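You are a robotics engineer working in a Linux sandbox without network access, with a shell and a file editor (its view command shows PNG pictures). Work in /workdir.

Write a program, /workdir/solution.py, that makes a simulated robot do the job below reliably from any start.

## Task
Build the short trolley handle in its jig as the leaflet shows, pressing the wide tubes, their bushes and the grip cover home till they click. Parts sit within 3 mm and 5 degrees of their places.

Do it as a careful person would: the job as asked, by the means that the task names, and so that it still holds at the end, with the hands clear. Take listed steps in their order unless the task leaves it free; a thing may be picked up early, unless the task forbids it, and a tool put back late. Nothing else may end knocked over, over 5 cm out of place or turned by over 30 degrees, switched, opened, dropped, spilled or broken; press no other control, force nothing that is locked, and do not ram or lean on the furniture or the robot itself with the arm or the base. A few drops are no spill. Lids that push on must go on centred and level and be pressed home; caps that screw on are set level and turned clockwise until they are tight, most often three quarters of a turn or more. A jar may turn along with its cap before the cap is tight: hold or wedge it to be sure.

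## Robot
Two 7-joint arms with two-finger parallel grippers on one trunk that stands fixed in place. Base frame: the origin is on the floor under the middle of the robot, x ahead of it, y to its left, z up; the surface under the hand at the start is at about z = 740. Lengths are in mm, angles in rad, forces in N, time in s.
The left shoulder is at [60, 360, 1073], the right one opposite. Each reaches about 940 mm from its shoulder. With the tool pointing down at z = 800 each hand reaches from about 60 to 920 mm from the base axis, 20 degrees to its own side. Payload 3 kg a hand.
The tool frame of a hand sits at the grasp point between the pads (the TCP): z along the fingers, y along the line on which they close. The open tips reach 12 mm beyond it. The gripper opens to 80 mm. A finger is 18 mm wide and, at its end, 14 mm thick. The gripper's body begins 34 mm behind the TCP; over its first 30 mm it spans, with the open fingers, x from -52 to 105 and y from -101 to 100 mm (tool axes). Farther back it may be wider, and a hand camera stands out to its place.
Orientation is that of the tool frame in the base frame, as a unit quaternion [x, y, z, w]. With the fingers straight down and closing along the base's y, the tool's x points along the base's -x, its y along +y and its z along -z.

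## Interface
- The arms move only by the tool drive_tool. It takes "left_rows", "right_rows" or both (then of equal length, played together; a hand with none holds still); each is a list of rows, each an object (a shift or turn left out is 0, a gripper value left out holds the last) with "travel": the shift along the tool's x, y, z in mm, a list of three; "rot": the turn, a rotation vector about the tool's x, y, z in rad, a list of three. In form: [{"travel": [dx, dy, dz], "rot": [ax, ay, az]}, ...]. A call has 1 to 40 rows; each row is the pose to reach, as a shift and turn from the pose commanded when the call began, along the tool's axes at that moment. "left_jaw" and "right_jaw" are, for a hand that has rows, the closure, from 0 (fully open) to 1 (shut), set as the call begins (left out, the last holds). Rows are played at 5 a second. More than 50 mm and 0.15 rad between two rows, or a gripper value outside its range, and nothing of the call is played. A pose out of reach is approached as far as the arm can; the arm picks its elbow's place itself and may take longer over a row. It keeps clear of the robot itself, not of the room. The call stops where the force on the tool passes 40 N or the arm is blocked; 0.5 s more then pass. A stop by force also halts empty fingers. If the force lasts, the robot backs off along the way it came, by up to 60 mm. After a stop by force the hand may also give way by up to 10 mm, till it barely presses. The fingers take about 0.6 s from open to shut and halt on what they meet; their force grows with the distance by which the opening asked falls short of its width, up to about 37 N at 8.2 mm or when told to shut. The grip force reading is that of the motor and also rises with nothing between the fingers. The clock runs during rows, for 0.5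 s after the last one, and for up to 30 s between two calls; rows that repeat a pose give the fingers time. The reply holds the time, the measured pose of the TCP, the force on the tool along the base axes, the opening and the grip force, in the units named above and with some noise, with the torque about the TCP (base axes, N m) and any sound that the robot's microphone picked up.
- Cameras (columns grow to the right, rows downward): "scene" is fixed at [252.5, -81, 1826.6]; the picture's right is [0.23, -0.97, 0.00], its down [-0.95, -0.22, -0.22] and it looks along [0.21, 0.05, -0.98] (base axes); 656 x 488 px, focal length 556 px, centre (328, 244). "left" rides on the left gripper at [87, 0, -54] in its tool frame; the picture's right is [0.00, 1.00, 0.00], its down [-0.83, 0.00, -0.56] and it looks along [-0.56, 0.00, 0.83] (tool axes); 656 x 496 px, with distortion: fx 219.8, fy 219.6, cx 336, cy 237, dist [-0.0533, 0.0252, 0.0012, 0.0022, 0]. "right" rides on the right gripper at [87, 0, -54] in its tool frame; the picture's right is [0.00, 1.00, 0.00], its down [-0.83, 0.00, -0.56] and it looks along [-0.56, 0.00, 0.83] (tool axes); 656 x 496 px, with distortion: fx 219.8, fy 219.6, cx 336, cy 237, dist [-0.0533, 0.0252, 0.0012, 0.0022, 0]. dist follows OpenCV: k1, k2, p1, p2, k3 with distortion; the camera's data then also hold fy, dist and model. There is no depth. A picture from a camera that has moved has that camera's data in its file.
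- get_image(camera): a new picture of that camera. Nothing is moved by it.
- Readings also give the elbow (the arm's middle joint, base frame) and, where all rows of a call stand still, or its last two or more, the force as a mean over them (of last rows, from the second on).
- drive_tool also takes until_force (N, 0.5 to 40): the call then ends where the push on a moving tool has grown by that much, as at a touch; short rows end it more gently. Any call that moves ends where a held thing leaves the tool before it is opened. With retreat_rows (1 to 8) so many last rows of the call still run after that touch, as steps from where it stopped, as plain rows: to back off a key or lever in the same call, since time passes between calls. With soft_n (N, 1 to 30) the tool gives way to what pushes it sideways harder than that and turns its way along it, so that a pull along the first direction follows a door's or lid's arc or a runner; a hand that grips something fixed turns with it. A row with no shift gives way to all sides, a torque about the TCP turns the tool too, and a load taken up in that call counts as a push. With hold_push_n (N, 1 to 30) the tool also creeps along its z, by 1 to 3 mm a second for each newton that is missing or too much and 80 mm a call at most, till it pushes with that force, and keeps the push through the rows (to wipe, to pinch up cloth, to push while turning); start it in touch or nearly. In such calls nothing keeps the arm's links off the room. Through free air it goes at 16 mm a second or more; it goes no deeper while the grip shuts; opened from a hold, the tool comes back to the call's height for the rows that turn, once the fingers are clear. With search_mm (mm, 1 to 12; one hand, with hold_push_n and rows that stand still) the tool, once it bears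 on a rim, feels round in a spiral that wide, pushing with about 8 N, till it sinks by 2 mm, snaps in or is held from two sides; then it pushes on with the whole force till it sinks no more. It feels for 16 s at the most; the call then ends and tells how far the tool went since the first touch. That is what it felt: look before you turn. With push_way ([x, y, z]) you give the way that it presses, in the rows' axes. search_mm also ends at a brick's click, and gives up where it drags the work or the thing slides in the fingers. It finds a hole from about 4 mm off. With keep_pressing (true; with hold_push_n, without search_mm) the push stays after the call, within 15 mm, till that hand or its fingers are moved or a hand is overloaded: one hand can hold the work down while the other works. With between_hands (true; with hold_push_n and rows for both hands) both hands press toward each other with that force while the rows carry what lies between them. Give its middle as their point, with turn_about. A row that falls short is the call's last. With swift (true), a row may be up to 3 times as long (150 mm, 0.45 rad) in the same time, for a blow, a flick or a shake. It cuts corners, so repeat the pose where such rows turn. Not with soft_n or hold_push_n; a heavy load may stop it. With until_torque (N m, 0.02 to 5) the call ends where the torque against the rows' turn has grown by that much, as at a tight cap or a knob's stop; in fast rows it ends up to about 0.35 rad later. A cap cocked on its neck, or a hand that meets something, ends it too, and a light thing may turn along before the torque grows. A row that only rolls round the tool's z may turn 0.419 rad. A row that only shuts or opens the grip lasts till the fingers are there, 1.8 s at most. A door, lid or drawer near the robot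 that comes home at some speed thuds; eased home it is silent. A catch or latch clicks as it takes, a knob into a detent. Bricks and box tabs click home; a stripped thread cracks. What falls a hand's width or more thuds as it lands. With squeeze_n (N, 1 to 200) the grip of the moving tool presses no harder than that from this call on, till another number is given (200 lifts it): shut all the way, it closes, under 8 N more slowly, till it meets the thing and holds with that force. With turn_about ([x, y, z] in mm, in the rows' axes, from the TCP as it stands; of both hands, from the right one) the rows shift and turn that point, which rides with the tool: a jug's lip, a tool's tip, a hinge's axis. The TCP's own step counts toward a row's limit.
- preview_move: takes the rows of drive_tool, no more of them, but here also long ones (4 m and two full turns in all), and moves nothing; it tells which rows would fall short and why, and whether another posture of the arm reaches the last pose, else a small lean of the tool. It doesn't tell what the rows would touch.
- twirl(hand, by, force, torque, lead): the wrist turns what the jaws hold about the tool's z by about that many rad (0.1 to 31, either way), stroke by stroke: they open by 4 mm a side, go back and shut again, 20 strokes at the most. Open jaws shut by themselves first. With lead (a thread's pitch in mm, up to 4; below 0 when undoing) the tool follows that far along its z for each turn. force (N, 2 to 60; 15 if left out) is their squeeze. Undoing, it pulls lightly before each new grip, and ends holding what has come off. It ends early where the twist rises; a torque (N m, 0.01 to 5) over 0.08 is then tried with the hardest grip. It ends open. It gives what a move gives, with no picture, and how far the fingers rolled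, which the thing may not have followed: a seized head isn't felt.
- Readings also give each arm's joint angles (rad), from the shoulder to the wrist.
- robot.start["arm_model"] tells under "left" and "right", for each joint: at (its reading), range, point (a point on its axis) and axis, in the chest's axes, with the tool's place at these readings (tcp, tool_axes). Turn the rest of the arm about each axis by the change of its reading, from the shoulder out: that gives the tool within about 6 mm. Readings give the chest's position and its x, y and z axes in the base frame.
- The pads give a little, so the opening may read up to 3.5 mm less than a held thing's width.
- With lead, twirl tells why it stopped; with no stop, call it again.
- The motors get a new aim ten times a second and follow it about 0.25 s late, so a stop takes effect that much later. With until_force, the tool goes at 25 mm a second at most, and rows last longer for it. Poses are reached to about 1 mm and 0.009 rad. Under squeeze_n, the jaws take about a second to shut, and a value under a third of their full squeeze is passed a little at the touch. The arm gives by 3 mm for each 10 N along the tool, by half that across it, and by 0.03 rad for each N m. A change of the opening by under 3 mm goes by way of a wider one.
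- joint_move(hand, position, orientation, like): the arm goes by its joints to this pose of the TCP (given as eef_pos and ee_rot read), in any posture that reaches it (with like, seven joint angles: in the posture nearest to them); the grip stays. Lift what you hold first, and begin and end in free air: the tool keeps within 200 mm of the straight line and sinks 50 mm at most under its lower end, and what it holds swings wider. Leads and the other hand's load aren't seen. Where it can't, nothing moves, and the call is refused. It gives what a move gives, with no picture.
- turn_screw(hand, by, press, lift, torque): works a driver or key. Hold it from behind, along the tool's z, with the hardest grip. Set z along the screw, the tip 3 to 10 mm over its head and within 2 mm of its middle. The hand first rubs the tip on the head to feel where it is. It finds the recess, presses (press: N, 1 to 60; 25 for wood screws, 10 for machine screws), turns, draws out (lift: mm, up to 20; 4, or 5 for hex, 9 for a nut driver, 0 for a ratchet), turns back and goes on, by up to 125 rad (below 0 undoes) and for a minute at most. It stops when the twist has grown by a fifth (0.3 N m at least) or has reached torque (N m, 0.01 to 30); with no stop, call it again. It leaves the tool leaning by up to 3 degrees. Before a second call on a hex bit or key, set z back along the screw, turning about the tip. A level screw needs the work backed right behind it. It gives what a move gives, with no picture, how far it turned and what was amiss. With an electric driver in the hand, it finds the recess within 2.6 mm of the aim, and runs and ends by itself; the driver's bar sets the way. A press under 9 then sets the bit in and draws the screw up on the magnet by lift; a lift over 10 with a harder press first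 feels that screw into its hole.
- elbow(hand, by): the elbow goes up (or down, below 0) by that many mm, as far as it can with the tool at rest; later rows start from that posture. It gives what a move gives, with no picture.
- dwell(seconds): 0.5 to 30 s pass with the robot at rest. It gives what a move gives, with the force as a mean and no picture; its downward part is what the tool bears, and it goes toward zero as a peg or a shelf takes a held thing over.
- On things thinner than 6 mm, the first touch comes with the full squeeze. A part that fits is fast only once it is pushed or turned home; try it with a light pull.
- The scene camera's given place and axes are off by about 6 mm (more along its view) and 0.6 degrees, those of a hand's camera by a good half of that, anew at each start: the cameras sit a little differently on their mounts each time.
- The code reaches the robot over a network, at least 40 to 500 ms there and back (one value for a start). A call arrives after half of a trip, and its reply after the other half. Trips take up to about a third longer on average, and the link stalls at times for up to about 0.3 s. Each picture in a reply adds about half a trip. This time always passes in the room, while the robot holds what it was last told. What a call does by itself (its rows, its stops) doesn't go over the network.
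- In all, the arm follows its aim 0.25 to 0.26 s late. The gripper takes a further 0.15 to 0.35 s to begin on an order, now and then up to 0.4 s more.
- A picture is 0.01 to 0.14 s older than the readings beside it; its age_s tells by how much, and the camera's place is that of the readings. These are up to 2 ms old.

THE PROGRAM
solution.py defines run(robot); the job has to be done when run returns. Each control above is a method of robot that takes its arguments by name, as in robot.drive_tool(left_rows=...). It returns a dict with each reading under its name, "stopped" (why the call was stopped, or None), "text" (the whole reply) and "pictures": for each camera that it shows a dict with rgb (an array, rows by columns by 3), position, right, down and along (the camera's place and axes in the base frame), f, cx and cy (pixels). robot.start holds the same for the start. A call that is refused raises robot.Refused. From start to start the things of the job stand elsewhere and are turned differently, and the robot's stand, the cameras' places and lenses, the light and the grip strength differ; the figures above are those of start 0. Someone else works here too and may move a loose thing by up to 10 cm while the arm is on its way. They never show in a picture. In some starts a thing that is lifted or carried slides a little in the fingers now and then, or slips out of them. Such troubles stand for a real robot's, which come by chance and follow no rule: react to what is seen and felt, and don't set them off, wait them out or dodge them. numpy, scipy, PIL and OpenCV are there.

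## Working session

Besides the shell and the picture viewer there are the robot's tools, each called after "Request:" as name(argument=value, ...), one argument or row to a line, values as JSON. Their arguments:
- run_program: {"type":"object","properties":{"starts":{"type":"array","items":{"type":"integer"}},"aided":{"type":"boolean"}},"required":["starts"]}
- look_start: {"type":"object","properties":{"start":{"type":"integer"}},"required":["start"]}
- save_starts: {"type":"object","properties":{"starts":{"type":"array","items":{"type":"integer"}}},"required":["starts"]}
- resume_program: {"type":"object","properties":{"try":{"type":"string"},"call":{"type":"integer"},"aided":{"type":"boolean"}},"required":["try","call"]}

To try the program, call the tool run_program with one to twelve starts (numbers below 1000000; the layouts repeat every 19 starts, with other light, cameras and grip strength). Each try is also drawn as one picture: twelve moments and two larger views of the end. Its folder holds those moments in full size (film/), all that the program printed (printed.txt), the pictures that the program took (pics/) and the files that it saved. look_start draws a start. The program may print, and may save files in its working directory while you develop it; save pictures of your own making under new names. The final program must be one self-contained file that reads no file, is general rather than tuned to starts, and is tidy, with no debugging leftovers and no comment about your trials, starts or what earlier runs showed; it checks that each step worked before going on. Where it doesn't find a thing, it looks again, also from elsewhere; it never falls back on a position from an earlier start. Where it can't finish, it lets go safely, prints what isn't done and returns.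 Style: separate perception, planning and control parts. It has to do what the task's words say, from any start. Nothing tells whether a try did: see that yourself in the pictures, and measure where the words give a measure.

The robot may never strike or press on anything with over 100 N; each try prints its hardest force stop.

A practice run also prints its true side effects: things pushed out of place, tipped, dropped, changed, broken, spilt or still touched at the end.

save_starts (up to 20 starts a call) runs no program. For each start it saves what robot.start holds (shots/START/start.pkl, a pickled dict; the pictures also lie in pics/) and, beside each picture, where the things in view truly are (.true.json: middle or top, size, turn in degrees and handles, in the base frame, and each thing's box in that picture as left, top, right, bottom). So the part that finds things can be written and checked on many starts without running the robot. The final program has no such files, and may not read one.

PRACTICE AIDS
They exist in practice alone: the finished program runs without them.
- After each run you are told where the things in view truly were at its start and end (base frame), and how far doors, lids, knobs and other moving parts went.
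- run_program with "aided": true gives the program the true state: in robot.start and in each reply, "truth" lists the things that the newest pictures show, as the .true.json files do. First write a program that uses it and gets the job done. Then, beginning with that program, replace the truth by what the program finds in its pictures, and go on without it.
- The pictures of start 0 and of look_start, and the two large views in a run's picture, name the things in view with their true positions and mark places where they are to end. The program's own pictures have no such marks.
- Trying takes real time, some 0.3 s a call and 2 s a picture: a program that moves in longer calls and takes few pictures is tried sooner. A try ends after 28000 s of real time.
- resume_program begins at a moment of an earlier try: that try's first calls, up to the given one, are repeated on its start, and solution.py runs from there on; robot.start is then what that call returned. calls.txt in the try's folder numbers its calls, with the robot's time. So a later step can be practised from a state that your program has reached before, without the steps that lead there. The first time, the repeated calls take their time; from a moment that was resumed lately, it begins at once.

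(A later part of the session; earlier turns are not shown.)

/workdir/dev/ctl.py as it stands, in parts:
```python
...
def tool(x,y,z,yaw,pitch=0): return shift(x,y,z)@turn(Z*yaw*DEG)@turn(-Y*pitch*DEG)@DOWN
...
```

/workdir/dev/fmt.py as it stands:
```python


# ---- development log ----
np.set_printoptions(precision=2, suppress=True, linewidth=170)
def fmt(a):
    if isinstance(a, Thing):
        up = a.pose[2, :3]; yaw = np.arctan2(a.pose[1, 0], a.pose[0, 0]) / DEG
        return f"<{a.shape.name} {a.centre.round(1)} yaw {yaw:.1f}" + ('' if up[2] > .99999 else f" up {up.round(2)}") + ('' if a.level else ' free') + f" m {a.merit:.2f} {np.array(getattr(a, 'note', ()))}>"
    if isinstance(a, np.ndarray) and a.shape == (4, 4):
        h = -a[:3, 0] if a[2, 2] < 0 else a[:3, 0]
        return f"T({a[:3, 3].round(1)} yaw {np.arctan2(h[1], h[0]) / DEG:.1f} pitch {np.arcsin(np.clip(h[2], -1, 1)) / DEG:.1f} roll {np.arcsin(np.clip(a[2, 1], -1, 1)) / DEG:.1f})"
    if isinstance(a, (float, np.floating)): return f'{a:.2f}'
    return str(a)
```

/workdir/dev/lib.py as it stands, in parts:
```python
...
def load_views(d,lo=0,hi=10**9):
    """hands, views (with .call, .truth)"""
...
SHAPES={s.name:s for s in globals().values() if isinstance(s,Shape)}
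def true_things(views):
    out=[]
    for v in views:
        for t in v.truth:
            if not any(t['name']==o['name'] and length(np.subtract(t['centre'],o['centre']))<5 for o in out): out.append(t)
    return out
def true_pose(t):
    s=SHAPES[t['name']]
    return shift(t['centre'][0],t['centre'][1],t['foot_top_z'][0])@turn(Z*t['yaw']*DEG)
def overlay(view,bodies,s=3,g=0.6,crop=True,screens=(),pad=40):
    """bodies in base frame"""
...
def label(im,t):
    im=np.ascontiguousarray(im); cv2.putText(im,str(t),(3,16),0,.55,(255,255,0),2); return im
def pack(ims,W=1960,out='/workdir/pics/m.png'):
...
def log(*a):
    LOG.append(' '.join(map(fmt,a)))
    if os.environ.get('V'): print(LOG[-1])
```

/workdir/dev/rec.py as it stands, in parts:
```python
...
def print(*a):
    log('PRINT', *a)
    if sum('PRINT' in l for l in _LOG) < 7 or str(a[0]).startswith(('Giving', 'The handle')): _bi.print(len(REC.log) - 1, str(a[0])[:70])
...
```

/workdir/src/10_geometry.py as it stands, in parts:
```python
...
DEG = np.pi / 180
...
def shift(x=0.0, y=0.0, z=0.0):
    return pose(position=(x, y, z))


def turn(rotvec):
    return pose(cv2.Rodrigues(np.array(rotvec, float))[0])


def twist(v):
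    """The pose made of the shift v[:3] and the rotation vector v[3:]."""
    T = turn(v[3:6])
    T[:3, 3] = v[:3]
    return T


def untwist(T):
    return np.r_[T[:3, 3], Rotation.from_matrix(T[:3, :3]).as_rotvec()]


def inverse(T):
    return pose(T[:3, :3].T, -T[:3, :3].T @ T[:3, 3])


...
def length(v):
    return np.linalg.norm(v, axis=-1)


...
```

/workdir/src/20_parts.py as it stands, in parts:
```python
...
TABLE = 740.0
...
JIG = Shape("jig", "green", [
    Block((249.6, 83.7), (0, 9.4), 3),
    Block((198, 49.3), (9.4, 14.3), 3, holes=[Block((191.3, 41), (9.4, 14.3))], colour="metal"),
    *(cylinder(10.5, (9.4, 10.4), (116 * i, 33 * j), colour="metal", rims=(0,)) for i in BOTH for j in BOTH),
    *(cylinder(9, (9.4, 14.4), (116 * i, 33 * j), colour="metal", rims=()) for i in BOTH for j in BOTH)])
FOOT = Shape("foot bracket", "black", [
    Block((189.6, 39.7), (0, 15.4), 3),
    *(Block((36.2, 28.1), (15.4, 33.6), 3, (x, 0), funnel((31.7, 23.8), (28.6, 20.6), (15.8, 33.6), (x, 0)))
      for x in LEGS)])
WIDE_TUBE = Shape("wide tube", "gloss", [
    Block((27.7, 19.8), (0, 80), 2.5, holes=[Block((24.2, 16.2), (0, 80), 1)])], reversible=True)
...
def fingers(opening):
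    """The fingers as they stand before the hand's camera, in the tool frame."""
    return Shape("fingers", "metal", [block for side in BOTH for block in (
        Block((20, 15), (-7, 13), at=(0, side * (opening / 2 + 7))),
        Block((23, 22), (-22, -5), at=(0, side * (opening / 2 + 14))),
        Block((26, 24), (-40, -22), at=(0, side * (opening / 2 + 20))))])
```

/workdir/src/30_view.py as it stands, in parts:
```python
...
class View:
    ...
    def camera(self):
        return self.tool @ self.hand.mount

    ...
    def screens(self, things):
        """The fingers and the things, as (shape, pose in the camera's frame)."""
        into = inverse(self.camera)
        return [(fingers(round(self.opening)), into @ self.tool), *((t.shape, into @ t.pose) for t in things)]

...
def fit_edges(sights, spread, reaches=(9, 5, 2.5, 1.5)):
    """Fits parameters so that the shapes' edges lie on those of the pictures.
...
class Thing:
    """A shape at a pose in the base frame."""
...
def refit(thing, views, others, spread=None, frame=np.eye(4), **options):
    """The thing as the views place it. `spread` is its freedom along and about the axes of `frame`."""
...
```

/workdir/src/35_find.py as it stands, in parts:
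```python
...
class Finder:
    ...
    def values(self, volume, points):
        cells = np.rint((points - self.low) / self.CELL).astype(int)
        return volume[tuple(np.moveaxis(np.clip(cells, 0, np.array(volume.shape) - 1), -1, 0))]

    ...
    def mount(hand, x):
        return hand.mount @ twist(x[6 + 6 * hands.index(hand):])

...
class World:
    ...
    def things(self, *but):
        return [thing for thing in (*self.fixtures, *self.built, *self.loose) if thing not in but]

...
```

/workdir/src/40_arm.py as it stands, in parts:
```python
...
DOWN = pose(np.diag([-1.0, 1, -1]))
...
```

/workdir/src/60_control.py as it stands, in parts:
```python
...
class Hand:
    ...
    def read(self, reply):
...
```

Request:
run_program(
  starts=[0,1,2,3],
  aided=true,
)

```text
start 0: the program ran to its end; ended at 685 s after 349 calls; force stops 0; side effects: none; picture: runs/017_start0/film.png
truly, at the start (base frame, mm): foot bracket middle [419.0, 268.0, 757.0], turned -96.0 degrees; top bezel middle [505.0, 308.0, 746.0], turned -88.0 degrees; grip shell middle [577.0, 226.0, 762.0], turned 88.0 degrees; button bar middle [444.0, -226.0, 750.0], turned 174.0 degrees; narrow tube middle [576.0, -276.0, 808.0], turned -88.0 degrees; push rod middle [579.0, -336.0, 800.0], turned -88.0 degrees; return spring middle [460.0, -271.0, 751.0], turned 56.0 degrees; narrow tube middle [636.0, -274.0, 808.0], turned -88.0 degrees; push rod middle [639.0, -334.0, 800.0], turned -88.0 degrees; return spring middle [786.0, -329.0, 751.0], turned -7.0 degrees; grip cover middle [677.0, 150.0, 749.0], turned 68.0 degrees; wide tube middle [627.0, -130.0, 780.0], turned -136.0 degrees; guide bush middle [414.0, -67.0, 751.0], turned 110.0 degrees; wide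 tube middle [712.0, -20.0, 780.0], turned 39.0 degrees; guide bush middle [734.0, -306.0, 751.0], turned 178.0 degrees; spring stand middle [495.0, -352.0, 748.0], turned -90.0 degrees
truly, at the end (base frame, mm): foot bracket middle [535.0, -1.0, 767.0], turned -90.0 degrees; top bezel middle [505.0, 308.0, 746.0], turned -88.0 degrees; grip shell middle [577.0, 226.0, 762.0], turned 88.0 degrees; button bar middle [444.0, -226.0, 750.0], turned 174.0 degrees; narrow tube middle [576.0, -276.0, 808.0], turned -88.0 degrees; push rod middle [579.0, -336.0, 800.0], turned -88.0 degrees; return spring middle [460.0, -271.0, 751.0], turned 56.0 degrees; narrow tube middle [636.0, -274.0, 808.0], turned -88.0 degrees; push rod middle [639.0, -334.0, 800.0], turned -88.0 degrees; return spring middle [786.0, -329.0, 751.0], turned -7.0 degrees; grip cover middle [677.0, 150.0, 749.0], turned 68.0 degrees; wide tube middle [535.0, -71.0, 806.0], turned -90.0 degrees; guide bush middle [414.0, -67.0, 751.0], turned 110.0 degrees; wide tube middle [712.0, -20.0, 780.0], turned 39.0 degrees; guide bush middle [734.0, -306.0, 751.0], turned 178.0 degrees; spring stand middle [495.0, -352.0, 748.0], turned -90.0 degrees
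195 wide tube: the part does not sit in its place
214 wide tube: the part lies otherwise than it seemed
224 wide tube: the part lies otherwise than it seemed
235 wide tube: the part lies otherwise than it seemed
244 wide tube: the part lies otherwise than it seemed
254 wide tube: the part lies otherwise than it seemed
348 Giving up: the wide tube could not be fitted
350 calls, real 510 s, robot 340 s, cpu 144 s

start 1: the program ran to its end; ended at 1581 s after 1100 calls; force stops 0; side effects: th inner0 is still touched; picture: runs/017_start1/film.png
truly, at the start (base frame, mm): foot bracket middle [503.0, 475.0, 757.0], turned -95.0 degrees; top bezel middle [594.0, 476.0, 746.0], turned -85.0 degrees; grip shell middle [663.0, 481.0, 762.0], turned -87.0 degrees; button bar middle [801.0, -263.0, 750.0], turned -134.0 degrees; narrow tube middle [711.0, -67.0, 808.0], turned -83.0 degrees; push rod middle [718.0, -126.0, 800.0], turned -83.0 degrees; return spring middle [583.0, -38.0, 751.0], turned -164.0 degrees; narrow tube middle [770.0, -60.0, 808.0], turned -83.0 degrees; push rod middle [777.0, -119.0, 800.0], turned -83.0 degrees; return spring middle [815.0, 112.0, 751.0], turned -149.0 degrees; grip cover middle [808.0, 365.0, 749.0], turned -89.0 degrees; wide tube middle [599.0, 22.0, 750.0], turned -82.0 degrees; guide bush middle [524.0, 302.0, 751.0], turned 48.0 degrees; wide tube middle [530.0, 241.0, 780.0], turned -151.0 degrees; guide bush middle [525.0, -290.0, 751.0], turned 58.0 degrees; spring stand middle [595.0, -152.0, 748.0], turned -90.0 degrees
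truly, at the end (base frame, mm): foot bracket middle [636.0, 199.0, 767.0], turned -90.0 degrees; top bezel middle [594.0, 476.0, 746.0], turned -85.0 degrees; grip shell middle [663.0, 481.0, 762.0], turned -87.0 degrees; button bar middle [801.0, -263.0, 750.0], turned -134.0 degrees; narrow tube middle [635.0, 120.0, 929.0], turned -90.0 degrees; push rod middle [718.0, -126.0, 800.0], turned -83.0 degrees; return spring middle [583.0, -38.0, 751.0], turned -164.0 degrees; narrow tube middle [770.0, -60.0, 808.0], turned -83.0 degrees; push rod middle [777.0, -119.0, 800.0], turned -83.0 degrees; return spring middle [815.0, 112.0, 751.0], turned -149.0 degrees; grip cover middle [808.0, 365.0, 749.0], turned -89.0 degrees; wide tube middle [636.0, 269.0, 806.0], turned -90.0 degrees; guide bush middle [636.0, 129.0, 849.0], turned 90.0 degrees; wide tube middle [636.0, 129.0, 806.0], turned -90.0 degrees; guide bush middle [636.0, 269.0, 849.0], turned 90.0 degrees; tube stand middle [740.0, -59.0, 755.0], turned -83.0 degrees
86 foot bracket: stopped in row 2 (left hand): the held thing left the to
166 wide tube: the part does not go in
234 wide tube: the part does not go in
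409 guide bush: the part does not go in
463 guide bush: the part does not go in
527 guide bush: the part does not go in
)
    ~~~~~~~~~~~^^^^^^
  File "solution.py", line 1721, in insert
    hand.settle(shift(*offset[:2], step.entry + 3) @ home, ends)
    ~~~~~~~~~~~^^^^^^^^^^^^^^^^^^^^^^^^^^^^^^^^^^^^^^^^^^^^^^^^^
  File "solution.py", line 1552, in settle
    self.drive([goal])
    ~~~~~~~~~~^^^^^^^^
  File "solution.py", line 1502, in drive
    loads, reply = (self.load, self.other.load), self.robot.drive_tool(**options)
                                                 ~~~~~~~~~~~~~~~~~~~~~^^^^^^^^^^^
  File "solution.py", line 1851, in call
    if len(s.log) > CALL_LIMIT: raise RuntimeError('too many calls')
                                ^^^^^^^^^^^^^^^^^^^^^^^^^^^^^^^^^^^^
RuntimeError: too many calls

1101 calls, real 1068 s, robot 984 s, cpu 60 s

start 2: the program ran to its end; ended at 1870 s after 1100 calls; force stops 0; side effects: th bush0 is still touched; picture: runs/017_start2/film.png
truly, at the start (base frame, mm): foot bracket middle [459.0, 417.0, 757.0], turned -95.0 degrees; top bezel middle [593.0, 519.0, 746.0], turned 92.0 degrees; grip shell middle [599.0, 332.0, 762.0], turned 147.0 degrees; button bar middle [454.0, -204.0, 750.0], turned -82.0 degrees; narrow tube middle [657.0, -32.0, 808.0], turned -118.0 degrees; push rod middle [629.0, -85.0, 800.0], turned -118.0 degrees; return spring middle [497.0, 118.0, 751.0], turned -97.0 degrees; narrow tube middle [710.0, -60.0, 808.0], turned -118.0 degrees; push rod middle [682.0, -113.0, 800.0], turned -118.0 degrees; return spring middle [740.0, -245.0, 751.0], turned 59.0 degrees; grip cover middle [746.0, 523.0, 749.0], turned 51.0 degrees; wide tube middle [486.0, 179.0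, 780.0], turned 91.0 degrees; guide bush middle [703.0, 209.0, 751.0], turned -149.0 degrees; wide tube middle [695.0, -242.0, 780.0], turned -143.0 degrees; guide bush middle [481.0, -62.0, 751.0], turned -49.0 degrees; spring stand middle [545.0, -202.0, 748.0], turned -90.0 degrees
truly, at the end (base frame, mm): foot bracket middle [590.0, 150.0, 771.0], turned -93.0 degrees; top bezel middle [593.0, 519.0, 746.0], turned 92.0 degrees; grip shell middle [599.0, 332.0, 762.0], turned 147.0 degrees; button bar middle [454.0, -204.0, 750.0], turned -82.0 degrees; narrow tube middle [541.0, -74.0, 808.0], turned -100.0 degrees; push rod middle [531.0, -133.0, 800.0], turned -99.0 degrees; return spring middle [497.0, 118.0, 751.0], turned -97.0 degrees; narrow tube middle [600.0, -84.0, 808.0], turned -100.0 degrees; push rod middle [588.0, -141.0, 801.0], turned -99.0 degrees; return spring middle [740.0, -245.0, 751.0], turned 59.0 degrees; grip cover middle [746.0, 523.0, 749.0], turned 51.0 degrees; wide tube middle [585.0, 220.0, 809.0], turned 87.0 degrees; guide bush middle [702.0, 368.0, 869.0], turned -120.0 degrees; wide tube middle [578.0, 80.0, 809.0], turned -93.0 degrees; guide bush middle [481.0, -62.0, 751.0], turned -49.0 degrees; leaflet middle [940.0, 152.0, 873.0], turned -79.0 degrees
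67 foot bracket: the part is not where it was
155 wide tube: the part does not sit in its place
184 wide tube: the part has slid in the fingers
191 wide tube: the part does not click
198 wide tube: the part does not click
205 wide tube: the part does not click
in move
    return self.follow(self.arm.line(self.aim, goal, stride), **options)
           ~~~~~~~~~~~^^^^^^^^^^^^^^^^^^^^^^^^^^^^^^^^^^^^^^^^^^^^^^^^^^
  File "solution.py", line 1531, in follow
    if self.drive(poses[:count], **options):
       ~~~~~~~~~~^^^^^^^^^^^^^^^^^^^^^^^^^^
  File "solution.py", line 1502, in drive
    loads, reply = (self.load, self.other.load), self.robot.drive_tool(**options)
                                                 ~~~~~~~~~~~~~~~~~~~~~^^^^^^^^^^^
  File "solution.py", line 1851, in call
    if len(s.log) > CALL_LIMIT: raise RuntimeError('too many calls')
                                ^^^^^^^^^^^^^^^^^^^^^^^^^^^^^^^^^^^^
RuntimeError: too many calls

1101 calls, real 1377 s, robot 1071 s, cpu 287 s

start 3: the program ran to its end; ended at 1216 s after 1100 calls; force stops 0; side effects: th inner1 is still touched; picture: runs/017_start3/film.png
truly, at the start (base frame, mm): foot bracket middle [414.0, 187.0, 757.0], turned -88.0 degrees; top bezel middle [569.0, 405.0, 746.0], turned -23.0 degrees; grip shell middle [567.0, 246.0, 762.0], turned 89.0 degrees; button bar middle [420.0, -384.0, 750.0], turned -86.0 degrees; narrow tube middle [627.0, -227.0, 808.0], turned -96.0 degrees; push rod middle [621.0, -287.0, 800.0], turned -96.0 degrees; return spring middle [672.0, -398.0, 751.0], turned 60.0 degrees; narrow tube middle [687.0, -233.0, 808.0], turned -96.0 degrees; push rod middle [681.0, -293.0, 800.0], turned -96.0 degrees; return spring middle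 [410.0, -140.0, 751.0], turned -68.0 degrees; grip cover middle [664.0, 204.0, 749.0], turned 63.0 degrees; wide tube middle [412.0, -64.0, 780.0], turned -155.0 degrees; guide bush middle [682.0, 30.0, 751.0], turned -127.0 degrees; wide tube middle [424.0, 2.0, 780.0], turned -10.0 degrees; guide bush middle [618.0, -72.0, 751.0], turned -53.0 degrees; spring stand middle [495.0, -352.0, 748.0], turned -90.0 degrees
truly, at the end (base frame, mm): foot bracket middle [535.0, 0.0, 767.0], turned -90.0 degrees; top bezel middle [569.0, 405.0, 746.0], turned -23.0 degrees; grip shell middle [567.0, 246.0, 762.0], turned 89.0 degrees; button bar middle [420.0, -384.0, 750.0], turned -86.0 degrees; narrow tube middle [535.0, -252.0, 751.0], turned -136.0 degrees; push rod middle [621.0, -287.0, 800.0], turned -96.0 degrees; return spring middle [672.0, -398.0, 751.0], turned 60.0 degrees; narrow tube middle [534.0, 68.0, 925.0], turned -90.0 degrees; push rod middle [681.0, -293.0, 800.0], turned -96.0 degrees; return spring middle [410.0, -140.0, 751.0], turned -68.0 degrees; grip cover middle [664.0, 204.0, 749.0], turned 63.0 degrees; wide tube middle [535.0, -69.0, 806.0], turned -90.0 degrees; guide bush middle [535.0, -69.0, 850.0], turned -90.0 degrees; wide tube middle [535.0, 70.0, 806.0], turned 90.0 degrees; guide bush middle [535.0, 70.0, 849.0], turned 90.0 degrees; leaflet middle [849.0, 61.0, 873.0], turned -92.0 degrees
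244 guide bush: the part has slid in the fingers
246 guide bush: the part has slid in the fingers
279 guide bush: the part does not sit in its place
292 guide bush: the part is not where it was
430 guide bush: the part does not go in
487 guide bush: the part does not go in
)
    ~~~~~~~~~~~^^^^^^
  File "solution.py", line 1721, in insert
    hand.settle(shift(*offset[:2], step.entry + 3) @ home, ends)
    ~~~~~~~~~~~^^^^^^^^^^^^^^^^^^^^^^^^^^^^^^^^^^^^^^^^^^^^^^^^^
  File "solution.py", line 1552, in settle
    self.drive([goal])
    ~~~~~~~~~~^^^^^^^^
  File "solution.py", line 1502, in drive
    loads, reply = (self.load, self.other.load), self.robot.drive_tool(**options)
                                                 ~~~~~~~~~~~~~~~~~~~~~^^^^^^^^^^^
  File "solution.py", line 1851, in call
    if len(s.log) > CALL_LIMIT: raise RuntimeError('too many calls')
                                ^^^^^^^^^^^^^^^^^^^^^^^^^^^^^^^^^^^^
RuntimeError: too many calls

1101 calls, real 914 s, robot 797 s, cpu 93 s
```

```bash
cd /workdir; grep -v '   \. \|    ?' runs/017_start0/log.txt | cut -c1-230 | head -64
```

```text
   3 jig <jig [536.7  -1.7 747.2] yaw -89.7 m 0.38 []>
  41 cal <jig [533.8  -0.7 747.2] yaw -89.8 m 0.38 []> [-3.36 -1.54  3.77  0.02  0.46 -0.12] [ 1.21  0.12 -0.7   0.01  0.18 -0.47]
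  41 stand <tube stand [ 605.5 -271.5  754.8] yaw -87.5 m 0.82 [0.97 0.   0.66]> <narrow tube [ 635.4 -273.9  807.9] yaw -87.8 up [0.   0.01 1.  ] free m 0.63 [0.81 0.09 0.54]> <narrow tube [ 575.7 -276.7  807.9] yaw -88.0 free m 
  41 found <button bar [ 443.9 -226.8  749.5] yaw 174.0 m 0.75 [0.75 0.01 0.77]>
  41 found <foot bracket [417.4 266.5 756.8] yaw 83.5 m 0.79 [0.97 0.01 0.61]>
  41 found <grip shell [575.4 224.5 761.9] yaw 88.1 m 0.63 [0.96 0.27 0.58]>
  41 found <top bezel [504.1 306.7 746. ] yaw 91.7 m 0.78 [0.93 0.01 0.64]>
  41 found <grip cover [675.3 149.1 749.2] yaw 68.4 m 0.74 [0.84 0.02 0.67]>
  41 found <wide tube [711.9 -20.8 780. ] yaw 40.7 m 0.60 [0.64 0.   0.57]>
  41 found <wide tube [ 626.8 -130.7  780. ] yaw 42.6 m 0.61 [0.71 0.03 0.55]>
  41 found <guide bush [413.7 -67.8 750.9] yaw -70.7 m 0.74 [0.94 0.08 0.61]>
  41 found <guide bush [ 733.8 -306.5  750.9] yaw 178.1 m 0.64 [0.84 0.05 0.5 ]>
  41 found <return spring [ 784.4 -329.3  751. ] yaw -178.0 m 0.68 [0.88 0.02 0.49]>
  41 found <return spring [ 461.1 -270.7  751. ] yaw -165.9 m 0.65 [0.93 0.   0.38]>
  58 cal <jig [534.5  -1.  747.2] yaw -89.8 m 0.38 []> [-1.79  0.38  4.07  0.21  0.33 -0.21] [ 0.15  1.77  0.52  0.3   0.23 -0.43]
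  58 options 2.40
  58 PLAN left <foot bracket [417.4 266.5 756.8] yaw 83.5 m 0.79 [0.97 0.01 0.61]> cost 2.43 w 39.70 55.70 T([417.4 266.5 758.4] yaw -96.5 pitch -0.0 roll 0.0) -> seat T([534.5  -1.  768.4] yaw -89.8 pitch -0.0 roll 0.0)
  60 update <foot bracket [417.  266.2 756.8] yaw 83.6 m 0.80 [0.96 0.11 0.75]> moved [-0.46 -0.36  0.  ] last 0.80 (np.float64(0.96), np.float64(0.11), np.float64(0.75))
  69 update <foot bracket [417.7 266.5 756.8] yaw 83.7 m 0.72 [0.86 0.03 0.62]> moved [0.68 0.36 0.  ] last 0.73 (np.float64(0.73), np.float64(0.0), np.float64(0.74))
  77 grasp [-0.37  0.    0.31] 0.32 [0.85 0.33 0.12] [2.01 1.45 0.3 ] 0.36 [0.87 0.36 0.21] 
  86 probe [0. 0.] height 0.30 at [ 0.23 -0.92  0.3 ] clicks 0
  88 pressed 0.40 clicks 0
  93 frame T([534.6  -1.7 740. ] yaw -89.8 pitch 0.0 roll 0.0)
  93 confirm <foot bracket [534.5  -1.7 767.1] yaw -89.7 up [ 0.   -0.01  1.  ] free m 0.78 [0.92 0.   0.65]> [-0.13 -0.01  0.26] 0.76 0.78
  93 options 0.30
  93 options 0.10
  93 PLAN right <wide tube [ 626.8 -130.7  780. ] yaw 42.6 m 0.61 [0.71 0.03 0.55]> cost 0.12 w 19.80 35.80 T([ 626.8 -130.7  791.2] yaw 42.6 pitch -0.0 roll 0.0) -> seat T([534.9 -71.7 817.2] yaw 90.2 pitch -0.0 roll 0.0)
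  96 update <wide tube [ 627.5 -130.   780. ] yaw 45.2 m 0.67 [0.77 0.01 0.57]> <wide tube [ 625.1 -129.1  777.3] yaw 45.4 up [-0.   -0.03  1.  ] free m 0.71 [0.87 0.   0.55]> moved [0.67 0.69 0.  ] last 0.67 (np.float64(0.77), np
 102 update <wide tube [ 627.7 -130.   780. ] yaw 45.6 m 0.70 [0.87 0.   0.53]> <wide tube [ 627.7 -129.9  779.8] yaw 44.8 up [0.01 0.   1.  ] free m 0.70 [0.87 0.   0.54]> moved [ 0.25 -0.05  0.  ] last 0.71 (np.float64(0.94), np
 116 grasp [-1.25 -0.   -0.3 ] 0.46 [0.95 0.44 0.41] [-3.31 -0.8   3.2 ] 0.58 [0.95 0.43 0.63] SLID
 125 probe [0. 0.] height 17.76 at [ 0.98  1.23 17.76] clicks 0
 134 probe [ 0.01 -1.6 ] height 19.56 at [-0.62 -0.97 19.56] clicks 0
 140 probe [-0.01  1.6 ] height 17.65 at [ 0.21  1.66 17.65] clicks 0
 147 probe [-1.6  -0.01] height 18.75 at [-1.89  0.46 18.75] clicks 0
 151 probe [1.6  0.01] height 18.85 at [ 1.31  0.26 18.85] clicks 0
 158 probe [ 0.01 -3.2 ] height 19.36 at [ 0.18 -3.27 19.36] clicks 0
 163 probe [-0.01  3.2 ] height 2.45 at [0.24 3.29 2.45] clicks 0
 171 probe [-1.59 -1.61] height 7.86 at [-0.58 -1.43  7.86] clicks 0
 176 probe [1.59 1.61] height 2.16 at [0.82 2.53 2.16] clicks 0
 183 probe [ 1.61 -1.59] height 7.95 at [ 2.32 -2.01  7.95] clicks 0
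 189 probe [-1.61  1.59] height 1.95 at [-0.46  2.39  1.95] clicks 0
 190 pressed 1.54 clicks 1
 195 frame T([534.9  -0.6 740. ] yaw -89.7 pitch 0.0 roll 0.0)
 195 confirm <wide tube [540.3 -69.9 804.4] yaw -89.4 up [-0.01  0.13  0.99] free m 0.71 [0.96 0.   0.46]> [ 5.09  0.69 -1.6 ] 7.22 0.68
 195 PRINT wide tube: the part does not sit in its place
 203 found <wide tube [534.6 -70.9 806.5] yaw -90.4 up [ 0.02  0.03 -1.  ] free m 0.70 [0.93 0.   0.48]>
 203 options 1.70
 203 options 0.30
 203 PLAN right <wide tube [534.6 -70.9 806.5] yaw -90.4 up [ 0.02  0.03 -1.  ] free m 0.70 [0.93 0.   0.48]> cost 0.32 w 19.80 35.80 T([535.  -70.8 817.7] yaw 89.6 pitch -0.0 roll 1.8) -> seat T([535.2 -70.6 817.2] yaw 90.3 pitch
 205 update <wide tube [535.1 -69.2 803.4] yaw -88.5 up [-0.03  0.05 -1.  ] free m 0.74 [0.94 0.   0.54]> moved [ 0.43  1.68 -3.09] last 0.74 (np.float64(0.94), np.float64(0.0), np.float64(0.54))
 214 update <wide tube [531.  -69.9 803.1] yaw -89.5 up [-0.01  0.24 -0.97] free m 0.65 [0.96 0.   0.34]> moved [-4.02 -0.7  -0.27] last 0.64 (np.float64(0.96), np.float64(0.0), np.float64(0.32))
 214 PRINT wide tube: the part lies otherwise than it seemed
 214 options 2.00
 214 options 0.90
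 214 PLAN right <wide tube [531.  -69.9 803.1] yaw -89.5 up [-0.01  0.24 -0.97] free m 0.65 [0.93 0.   0.48]> cost 0.90 w 27.70 43.70 T([534.6 -70.1 818. ] yaw 0.6 pitch -13.0 roll 0.7) -> seat T([535.1 -70.6 821.2] yaw 0.3 pitch 
 216 update <wide tube [533.9 -69.  803.3] yaw -89.7 up [ 0.  0. -1.] free m 0.84 [0.94 0.   0.73]> moved [2.88 0.95 0.17] last 0.84 (np.float64(0.94), np.float64(0.0), np.float64(0.73))
 224 update <wide tube [534.4 -69.7 805.8] yaw -88.9 up [-0.02  0.01 -1.  ] free m 0.74 [0.95 0.01 0.54]> moved [ 0.45 -0.66  2.46] last 0.67 (np.float64(0.91), np.float64(0.01), np.float64(0.44))
 224 PRINT wide tube: the part lies otherwise than it seemed
 224 options 1.70
 224 options 0.30
 224 PLAN right <wide tube [534.4 -69.7 805.8] yaw -88.9 up [-0.02  0.01 -1.  ] free m 0.74 [0.93 0.   0.48]> cost 0.32 w 19.80 35.80 T([534.5 -69.8 817. ] yaw 91.1 pitch 0.0 roll 0.8) -> seat T([535.2 -70.5 817.2] yaw 90.3 pitch 
 226 update <wide tube [535.2 -69.2 803.7] yaw -88.6 up [-0.03  0.04 -1.  ] free m 0.74 [0.92 0.   0.55]> moved [ 0.88  0.42 -2.06] last 0.74 (np.float64(0.92), np.float64(0.0), np.float64(0.55))
 235 update <wide tube [530.7 -69.9 803.6] yaw -89.5 up [-0.01  0.23 -0.97] free m 0.65 [0.95 0.   0.35]> moved [-4.56 -0.7  -0.13] last 0.64 (np.float64(0.94), np.float64(0.0), np.float64(0.33))
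 235 PRINT wide tube: the part lies otherwise than it seemed
```

```bash
cd /workdir; cat >> dev/lib.py <<'E'
import re
def run_mounts(d,H):
    """sets the mounts as the run calibrated them; gives the jig pose"""
    l=[l for l in open(f'{d}/log.txt') if ' cal <' in l][-1]
    a=[np.array(x.split(),float) for x in re.findall(r'\[([-\d\. e]+)\]',l)]
    for h,x in zip(H.values(),a[1:]): h.mount=h.given_mount@twist(x[:6]/[1,1,1,57.3,57.3,57.3])
    return shift(*a[0][:2],TABLE)@turn(Z*float(l.split('yaw')[1].split()[0])*DEG)
E
cat > /tmp/q.py <<'E'
exec(open('/workdir/dev/lib.py').read())
d='runs/017_start0'; H,views=load_views(d,0,240); J=run_mounts(d,H); V={v.call:v for v in views}
foot=(FOOT,shift(535,-1,750)@turn(Z*90*DEG)); tube=(WIDE_TUBE,shift(535,-71,766)@turn(Z*90*DEG))
ims=[label(overlay(V[77],[(FOOT,V[77].tool@inverse(shift(z=18.37)@DOWN))],s=2,screens=[(fingers(39),V[77].tool)]),77),
 label(overlay(V[116],[(WIDE_TUBE,V[116].tool@inverse(shift(z=51.25)@DOWN))],s=4,screens=[(fingers(19),V[116].tool)]),116)]
ims+=[label(overlay(V[k],[tube],s=4,screens=[foot]),k) for k in sorted(V) if k in(193,195,214,216)]
pack(ims)
E
python /tmp/q.py; sed -n '/^ 102 /,/^ 141 /p' runs/017_start0/log.txt | grep '   \. ' | cut -c1-190
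```

```text
 102    . look right
 103    . 231s r 2 T([ 627.3 -130.8  837.7] yaw 45.6 pitch 0.3 roll 0.0) e [-0.4 -0.8 -0.3] F [ 0.6  0.8 -1.3] w 35.80   
 104    . 232s r 1 T([ 627.1 -129.6  837.7] yaw 45.6 pitch -0.2 roll 0.2) e [-0.6  0.4 -0.3] F [-0.9  0.3  0.9] w 35.80   
 105    . 234s r 1 T([ 627.6 -130.1  838.4] yaw 45.6 pitch -0.2 roll 0.3) e [-0.1 -0.1  0.4] F [ 0.2 -0.6 -0.4] w 35.80   
 106    . 236s r 10 T([ 628.9 -130.1  791.3] yaw 45.6 pitch 0.1 roll -0.0) e [ 1.2 -0.1  0. ] F [ 0.4 -0.5  0.2] w 35.80 {'until_force': 5}  
 107    . 238s r 2 T([ 627.7 -129.3  791.3] yaw 45.6 pitch 0.1 roll -0.0) e [-0.   0.7  0. ] F [0.5 0.5 0.5] w 35.80   
 108    . 239s r 1 T([ 628.2 -130.5  792.3] yaw 45.6 pitch 0.1 roll -0.0) e [ 0.5 -0.5  1. ] F [ 0.4  0.1 -0.8] w 35.80   
 109    . 240s r 1 T([ 628.  -130.5  791.3] yaw 45.6 pitch 0.1 roll -0.0) e [ 0.3 -0.5  0. ] F [-0.2 -1.1 -0.2] w 35.80   
 110    . 241s r 1 T([ 628.  -130.5  791.4] yaw 45.6 pitch 0.1 roll -0.0) e [ 0.3 -0.5  0.1] F [-0.5  0.1 -0.5] w 35.80   
 111    . 242s r 1 T([ 627.8 -129.4  791.4] yaw 45.6 pitch 0.1 roll -0.0) e [0.1 0.6 0.1] F [-0.1 -1.2  0.9] w 35.80   
 112    . 244s r 1 T([ 628.  -129.5  791.4] yaw 45.1 pitch -0.4 roll 0.2) e [0.3 0.5 0.1] F [ 0.  -0.2  0.2] w 35.80   
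 113    . 245s r 1 T([ 627.9 -129.5  791.3] yaw 45.1 pitch -0.4 roll 0.2) e [0.1 0.4 0. ] F [-0.   0.  -0.1] w 19.30 {'right_jaw': 1.0}  
 114    . 247s r 5 T([ 626.7 -128.4  814.8] yaw 45.2 pitch -0.4 roll 0.2) e [-1.1  1.4 -0.5] F [ 0.3  0.3 -0.4] w 19.30 {'until_force': 15}  
 115    . 251s r 13 T([536.7 -69.5 908.8] yaw 90.3 pitch -0.8 roll 0.2) e [ 1.8  1.6 -0.6] F [ 0.  -0.1 -0.7] w 19.30   
 116    . look right
 117    . 255s r 12 T([536.1 -74.5 839.5] yaw 90.2 pitch 2.8 roll -0.0) e [ 1.2 -0.2 -0.9] F [ 0.2  1.  -0.4] w 19.30 {'until_force': 4}  
 118    . 256s r 2 T([535.1 -74.9 837.4] yaw 90.2 pitch 2.8 roll -0.0) e [ 0.2 -0.6 -0. ] F [-0.3 -0.2 -0.1] w 19.30   
 119    . 257s r 1 T([535.1 -73.8 837.3] yaw 90.3 pitch 2.8 roll -0.0) e [ 0.2  0.5 -0.1] F [ 0.8  1.  -0.5] w 19.30   
 120    . 258s r 1 T([535.1 -73.8 837.3] yaw 90.2 pitch 2.8 roll -0.0) e [ 0.2  0.5 -0.1] F [-0.6 -0.2 -0.2] w 19.30   
 121    . 260s r 1 T([533.4 -74.4 838.1] yaw 90.3 pitch 2.8 roll -0.0) e [-1.5 -0.1  0.7] F [-0.2  0.1 -0.5] w 19.30   
 122    . 261s r 1 T([534.9 -75.1 837.1] yaw 90.2 pitch 2.7 roll 0.1) e [-0.  -0.8 -0.3] F [ 0.5 -0.1 -0.3] w 19.30   
 123    . 262s r 1 T([535.8 -74.9 837.3] yaw 90.2 pitch 2.8 roll -0.0) e [ 0.9 -0.6 -0.1] F [-1.4 -0.2 -0.3] w 19.30   
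 124    . 263s r 1 T([535.4 -73.7 837.2] yaw 90.2 pitch 2.8 roll -0.0) e [ 0.5  0.6 -0.2] F [ 0.1 -0.3 -0.4] w 19.30   
 125    . 265s r 8 T([535.9 -73.1 834.2] yaw 90.2 pitch 2.8 roll -0.0) e [ 0.8  1.1 18.6] F [0.3 1.2 1.5] w 19.30 {'until_force': 3, 'soft_n': 2} stopped in row 4 (right hand): TOUCHc 
 126    . 266s r 1 T([535.  -73.4 838.3] yaw 90.3 pitch 2.7 roll 0.1) e [-0.9 -0.3  0.9] F [ 0.5 -0.1  0.4] w 19.30   
 127    . 267s r 2 T([534.6 -76.2 838.1] yaw 90.2 pitch 2.8 roll -0.0) e [-0.3 -0.3  0.7] F [ 0.6 -0.4  0.2] w 19.30   
 128    . 268s r 1 T([534.6 -76.5 837. ] yaw 90.2 pitch 2.7 roll 0.1) e [-0.3 -0.6 -0.4] F [ 1.   0.5 -0.1] w 19.30   
 129    . 269s r 1 T([534.5 -76.3 838. ] yaw 90.2 pitch 2.8 roll -0.0) e [-0.4 -0.4  0.6] F [ 0.7  0.  -0.5] w 19.30   
 130    . 270s r 1 T([534.5 -76.2 837.9] yaw 90.2 pitch 2.8 roll -0.0) e [-0.4 -0.3  0.5] F [-0.1  0.2 -0.6] w 19.30   
 131    . 272s r 1 T([535.6 -75.  836.5] yaw 90.2 pitch 2.8 roll -0.0) e [ 0.7  0.9 -0.9] F [-0.4  0.6 -1.3] w 19.30   
 132    . 273s r 1 T([534.4 -75.3 836.8] yaw 90.2 pitch 2.8 roll -0.0) e [-0.5  0.6 -0.6] F [-0.6  0.2 -0.5] w 19.30   
 133    . 274s r 1 T([534.5 -75.5 837.7] yaw 90.2 pitch 2.8 roll -0.0) e [-0.4  0.4  0.3] F [-0.4  0.1 -0.2] w 19.30   
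 134    . 275s r 8 T([534.3 -75.3 836. ] yaw 90.2 pitch 2.8 roll -0.0) e [-0.5  0.5 20.7] F [ 0.3  0.4 -0.1] w 19.30 {'until_force': 3, 'soft_n': 2} stopped in row 2 (right hand): TOUCHc 
 135    . 276s r 1 T([533.5 -75.1 837.6] yaw 90.3 pitch 2.7 roll 0.1) e [-0.8  0.2  0.2] F [ 0.  -0.4 -0.4] w 19.30   
 136    . 278s r 2 T([535.  -73.  836.9] yaw 90.2 pitch 2.8 roll -0.0) e [ 0.1 -0.3 -0.5] F [ 0.4 -0.3 -0.6] w 19.30   
 137    . 279s r 1 T([534.9 -72.2 837.7] yaw 90.3 pitch 2.8 roll -0.0) e [-0.   0.5  0.3] F [-0.7  0.5 -1.2] w 19.30   
 138    . 280s r 1 T([534.9 -72.2 837.6] yaw 90.2 pitch 2.8 roll -0.0) e [-0.   0.5  0.2] F [ 0.  -0.8  0.1] w 19.30   
 139    . 281s r 1 T([535.2 -73.1 837.6] yaw 90.2 pitch 2.8 roll -0.0) e [ 0.3 -0.4  0.2] F [1.  0.1 0.6] w 19.30   
 140    . 283s r 8 T([535.2 -72.6 834.1] yaw 90.2 pitch 2.7 roll 0.1) e [ 0.2  0.3 18.8] F [-0.2  0.9 -0.9] w 19.30 {'until_force': 3, 'soft_n': 2} stopped in row 3 (right hand): TOUCHc 
 141    . 284s r 1 T([535.1 -73.  838.3] yaw 90.2 pitch 2.8 roll -0.0) e [-0.1 -0.4  0.9] F [-0.2 -0.5  0.1] w 19.30   
```

View /workdir/pics/m.png

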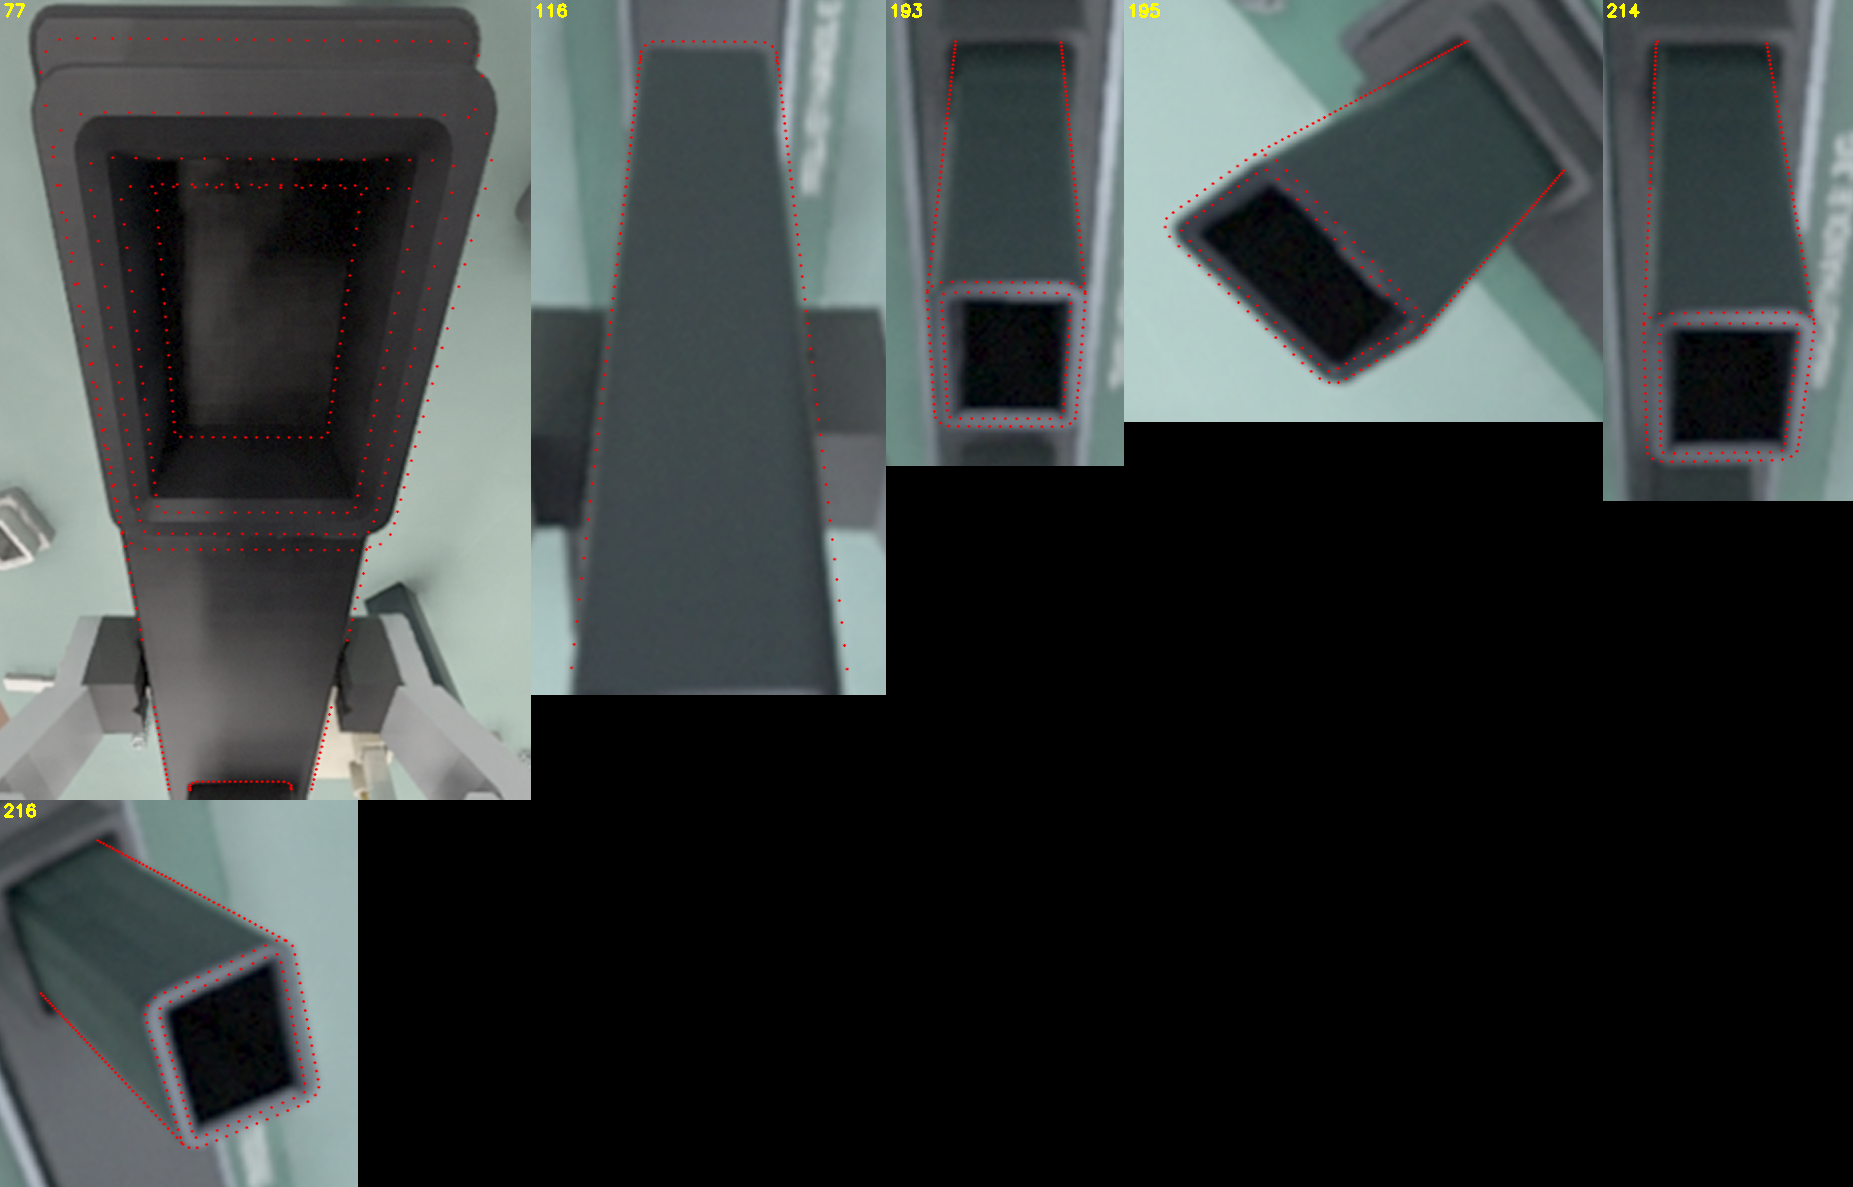

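```bash
cd /workdir; cat > /tmp/q.py <<'E'
exec(open('/workdir/dev/lib.py').read())
d=sys.argv[1]; H,views=load_views(d,0,60); J=run_mounts(d,H); print(fmt(J))
tt=true_things(views); things=[Thing(SHAPES[t['name']],true_pose(t)) for t in tt if t['name'] in SHAPES and t['tilt']==0 and t['name']!='leaflet']
ss=[t for t in tt if t['name']=='spring stand'][0]; JT=shift(ss['centre'][0]+40,ss['centre'][1]+352,740)@turn(Z*90*DEG); print(fmt(JT))
things.append(Thing(JIG,JT))
ims=[]
for v in views:
    if v.call>58: break
    use=[t for t in things if length(t.centre-v.camera[:3,3])<520 and not t.shape.round and 'stand' not in t.shape.name]
    sights=[(v,t.shape,lambda x,t=t:inverse(v.camera@twist(x))@t.pose,v.screens([o for o in things if o is not t])) for t in use]
    x=fit_edges(sights,[5,5,5,.02,.02,.02],(4,2.5,1.5,1.5))
    y=refit(things[-1],[v],things[:-1],reaches=(4,2.5,1.5))
    print(v.call,v.hand.side,fmt(v.tool),untwist(inverse(v.hand.given_mount)@v.hand.mount@twist(x))*[1,1,1,57.3,57.3,57.3],len(use),'jig',(y.pose-JT)[:2,3],'%.2f'%y.merit)
    if v.call>42 and len(ims)<3: ims.append(overlay(v,[(JIG,y.pose)],s=3))
pack(ims)
E
python /tmp/q.py runs/017_start0
```

```text
T([534.5  -1.  740. ] yaw -89.8 pitch 0.0 roll 0.0)
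T([535.   0. 740.] yaw 90.0 pitch 0.0 roll 0.0)
3 left T([ 599.8  100.7 1030.8] yaw -19.9 pitch -9.8 roll -0.0) [ 0.33  0.75  4.52  0.23  0.06 -0.03] 11 jig [-0.63 -0.14] 0.58
5 left T([ 507.3  -18.1 1074.7] yaw 29.9 pitch -0.3 roll 0.2) [-1.09  1.19  4.49  0.22  0.11 -0.08] 10 jig [-0.98 -0.31] 0.64
7 left T([ 607.4  158.4 1038.9] yaw -30.1 pitch -0.2 roll 0.0) [-1.03  1.82  3.95  0.48  0.25  0.02] 8 jig [-0.36 -0.79] 0.54
9 left T([ 365.4  -61.6 1036.5] yaw -90.0 pitch -15.0 roll 0.0) [-0.3  -1.48  2.93  0.2   0.14 -0.06] 11 jig [-0.75 -1.33] 0.75
11 left T([ 564.5   14.5 1076.2] yaw -149.8 pitch 0.2 roll 0.1) [-2.24  0.72  3.87  0.58  0.25 -0.03] 11 jig [-2.33 -0.84] 0.54
13 left T([ 692.3   50.  1073.3] yaw -150.1 pitch -15.0 roll 0.3) [-2.45  1.01  2.94  0.63  0.28 -0.03] 7 jig [-2.01 -1.71] 0.61
15 left T([ 575.9    9.8 1037.9] yaw -60.1 pitch -0.0 roll 0.2) [ 0.34 -0.84  4.57  0.17  0.06 -0.07] 11 jig [-0.95 -0.91] 0.61
17 left T([ 567.6  149.8 1035.1] yaw -30.1 pitch -15.1 roll -0.4) [ 0.69  2.72  4.7   0.55  0.1  -0.13] 8 jig [-0.73 -0.24] 0.60
19 left T([ 678.1  490.9 1036.6] yaw -29.9 pitch 0.3 roll -0.0) [-2.64  0.99  2.34  0.28  0.66  0.03] 4 jig [ 0.52 -1.48] 0.50
21 left T([ 764.5  255.7 1037.9] yaw -119.8 pitch 0.4 roll -0.0) [-0.74  1.56  2.76  0.68  0.19 -0.02] 5 jig [-1.11 -2.89] 0.66
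24 right T([ 514.4 -174.5 1036.8] yaw -0.0 pitch 0.0 roll 0.0) [-0.66  2.87  1.59  0.59  0.38 -0.05] 8 jig [-0.55 -1.78] 0.63
26 right T([ 708.2  -26.3 1040. ] yaw 89.9 pitch -0.1 roll -0.1) [-0.49 -0.04  1.41 -0.03  0.26 -0.11] 10 jig [-0.35 -1.98] 0.66
28 right T([ 403.3 -125.  1033.8] yaw 150.1 pitch -14.8 roll 0.1) [ 0.28 -0.95 -0.15 -0.11  0.04 -0.28] 9 jig [-1.09 -1.17] 0.63
30 right T([ 569.5   13.2 1077.2] yaw -149.9 pitch 0.2 roll -0.3) [-1.11  2.7   0.88  0.55  0.25 -0.22] 11 jig [-1.17 -0.1 ] 0.52
32 right T([ 605.7   39.3 1035.8] yaw -149.9 pitch -14.7 roll -0.0) [-0.68  1.93  0.69  0.42  0.15 -0.22] 11 jig [-0.5 -0.5] 0.52
35 right T([ 716.7 -112.5 1075. ] yaw 59.9 pitch 0.1 roll -0.0) [ 0.59  2.34  0.78  0.29  0.17 -0.27] 9 jig [-0.28 -1.77] 0.63
37 right T([ 502.2 -469.9 1037.2] yaw -30.2 pitch 0.1 roll -0.2) [ 1.43  0.06 -1.56  0.19 -0.04 -0.21] 6 jig [-0.98 -1.29] 0.57
39 right T([ 630.9 -285.1 1073.4] yaw 59.7 pitch -15.0 roll -0.1) [-0.41  1.27  1.31  0.23  0.28 -0.15] 7 jig [-2.27 -0.81] 0.55
41 right T([ 711.4 -196.7 1037.4] yaw 149.9 pitch 0.1 roll 0.2) [-0.3  -0.26  0.63  0.01  0.1  -0.19] 7 jig [-0.91 -2.47] 0.60
43 right T([491.1  69.  829.7] yaw 179.9 pitch 0.0 roll -0.1) [-3.01 -0.67  0.92 -0.28  0.28 -0.28] 12 jig [ 0.79 -0.91] 0.44
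45 right T([531.2   1.2 853.1] yaw 150.1 pitch 18.3 roll 0.3) [-1.38  1.6   0.68  0.2   0.28 -0.18] 12 jig [-0.41 -1.  ] 0.49
47 right T([452.6  -0.3 830.6] yaw 120.0 pitch 0.5 roll 0.1) [-0.2   2.24  0.3   0.32  0.18 -0.25] 12 jig [-0.5  -0.62] 0.63
49 right T([571.5  -1.8 845.2] yaw -0.1 pitch 0.0 roll 0.0) [ 0.68  0.71 -0.44  0.19  0.13 -0.21] 12 jig [ 0.97 -0.38] 0.69
52 left T([536.5 -79.1 831.2] yaw -30.1 pitch -0.0 roll -0.1) [-0.77  0.4   3.1   0.25  0.26  0.01] 12 jig [-0.51 -0.6 ] 0.70
54 left T([579.2  55.7 843.8] yaw -30.2 pitch 17.8 roll -0.1) [-0.55  0.55  4.22  0.23  0.18 -0.02] 12 jig [-0.44 -1.01] 0.65
56 left T([605.1 -47.  835.4] yaw -90.0 pitch 0.0 roll 0.1) [-0.67 -0.56  3.05  0.37  0.17 -0.  ] 12 jig [-0.8  -2.18] 0.46
58 left T([488.1 -75.8 837.9] yaw -180.0 pitch 0.1 roll -0.2) [-3.01 -0.43  3.09  0.36  0.25 -0.03] 12 jig [-1.74 -1.3 ] 0.42
```

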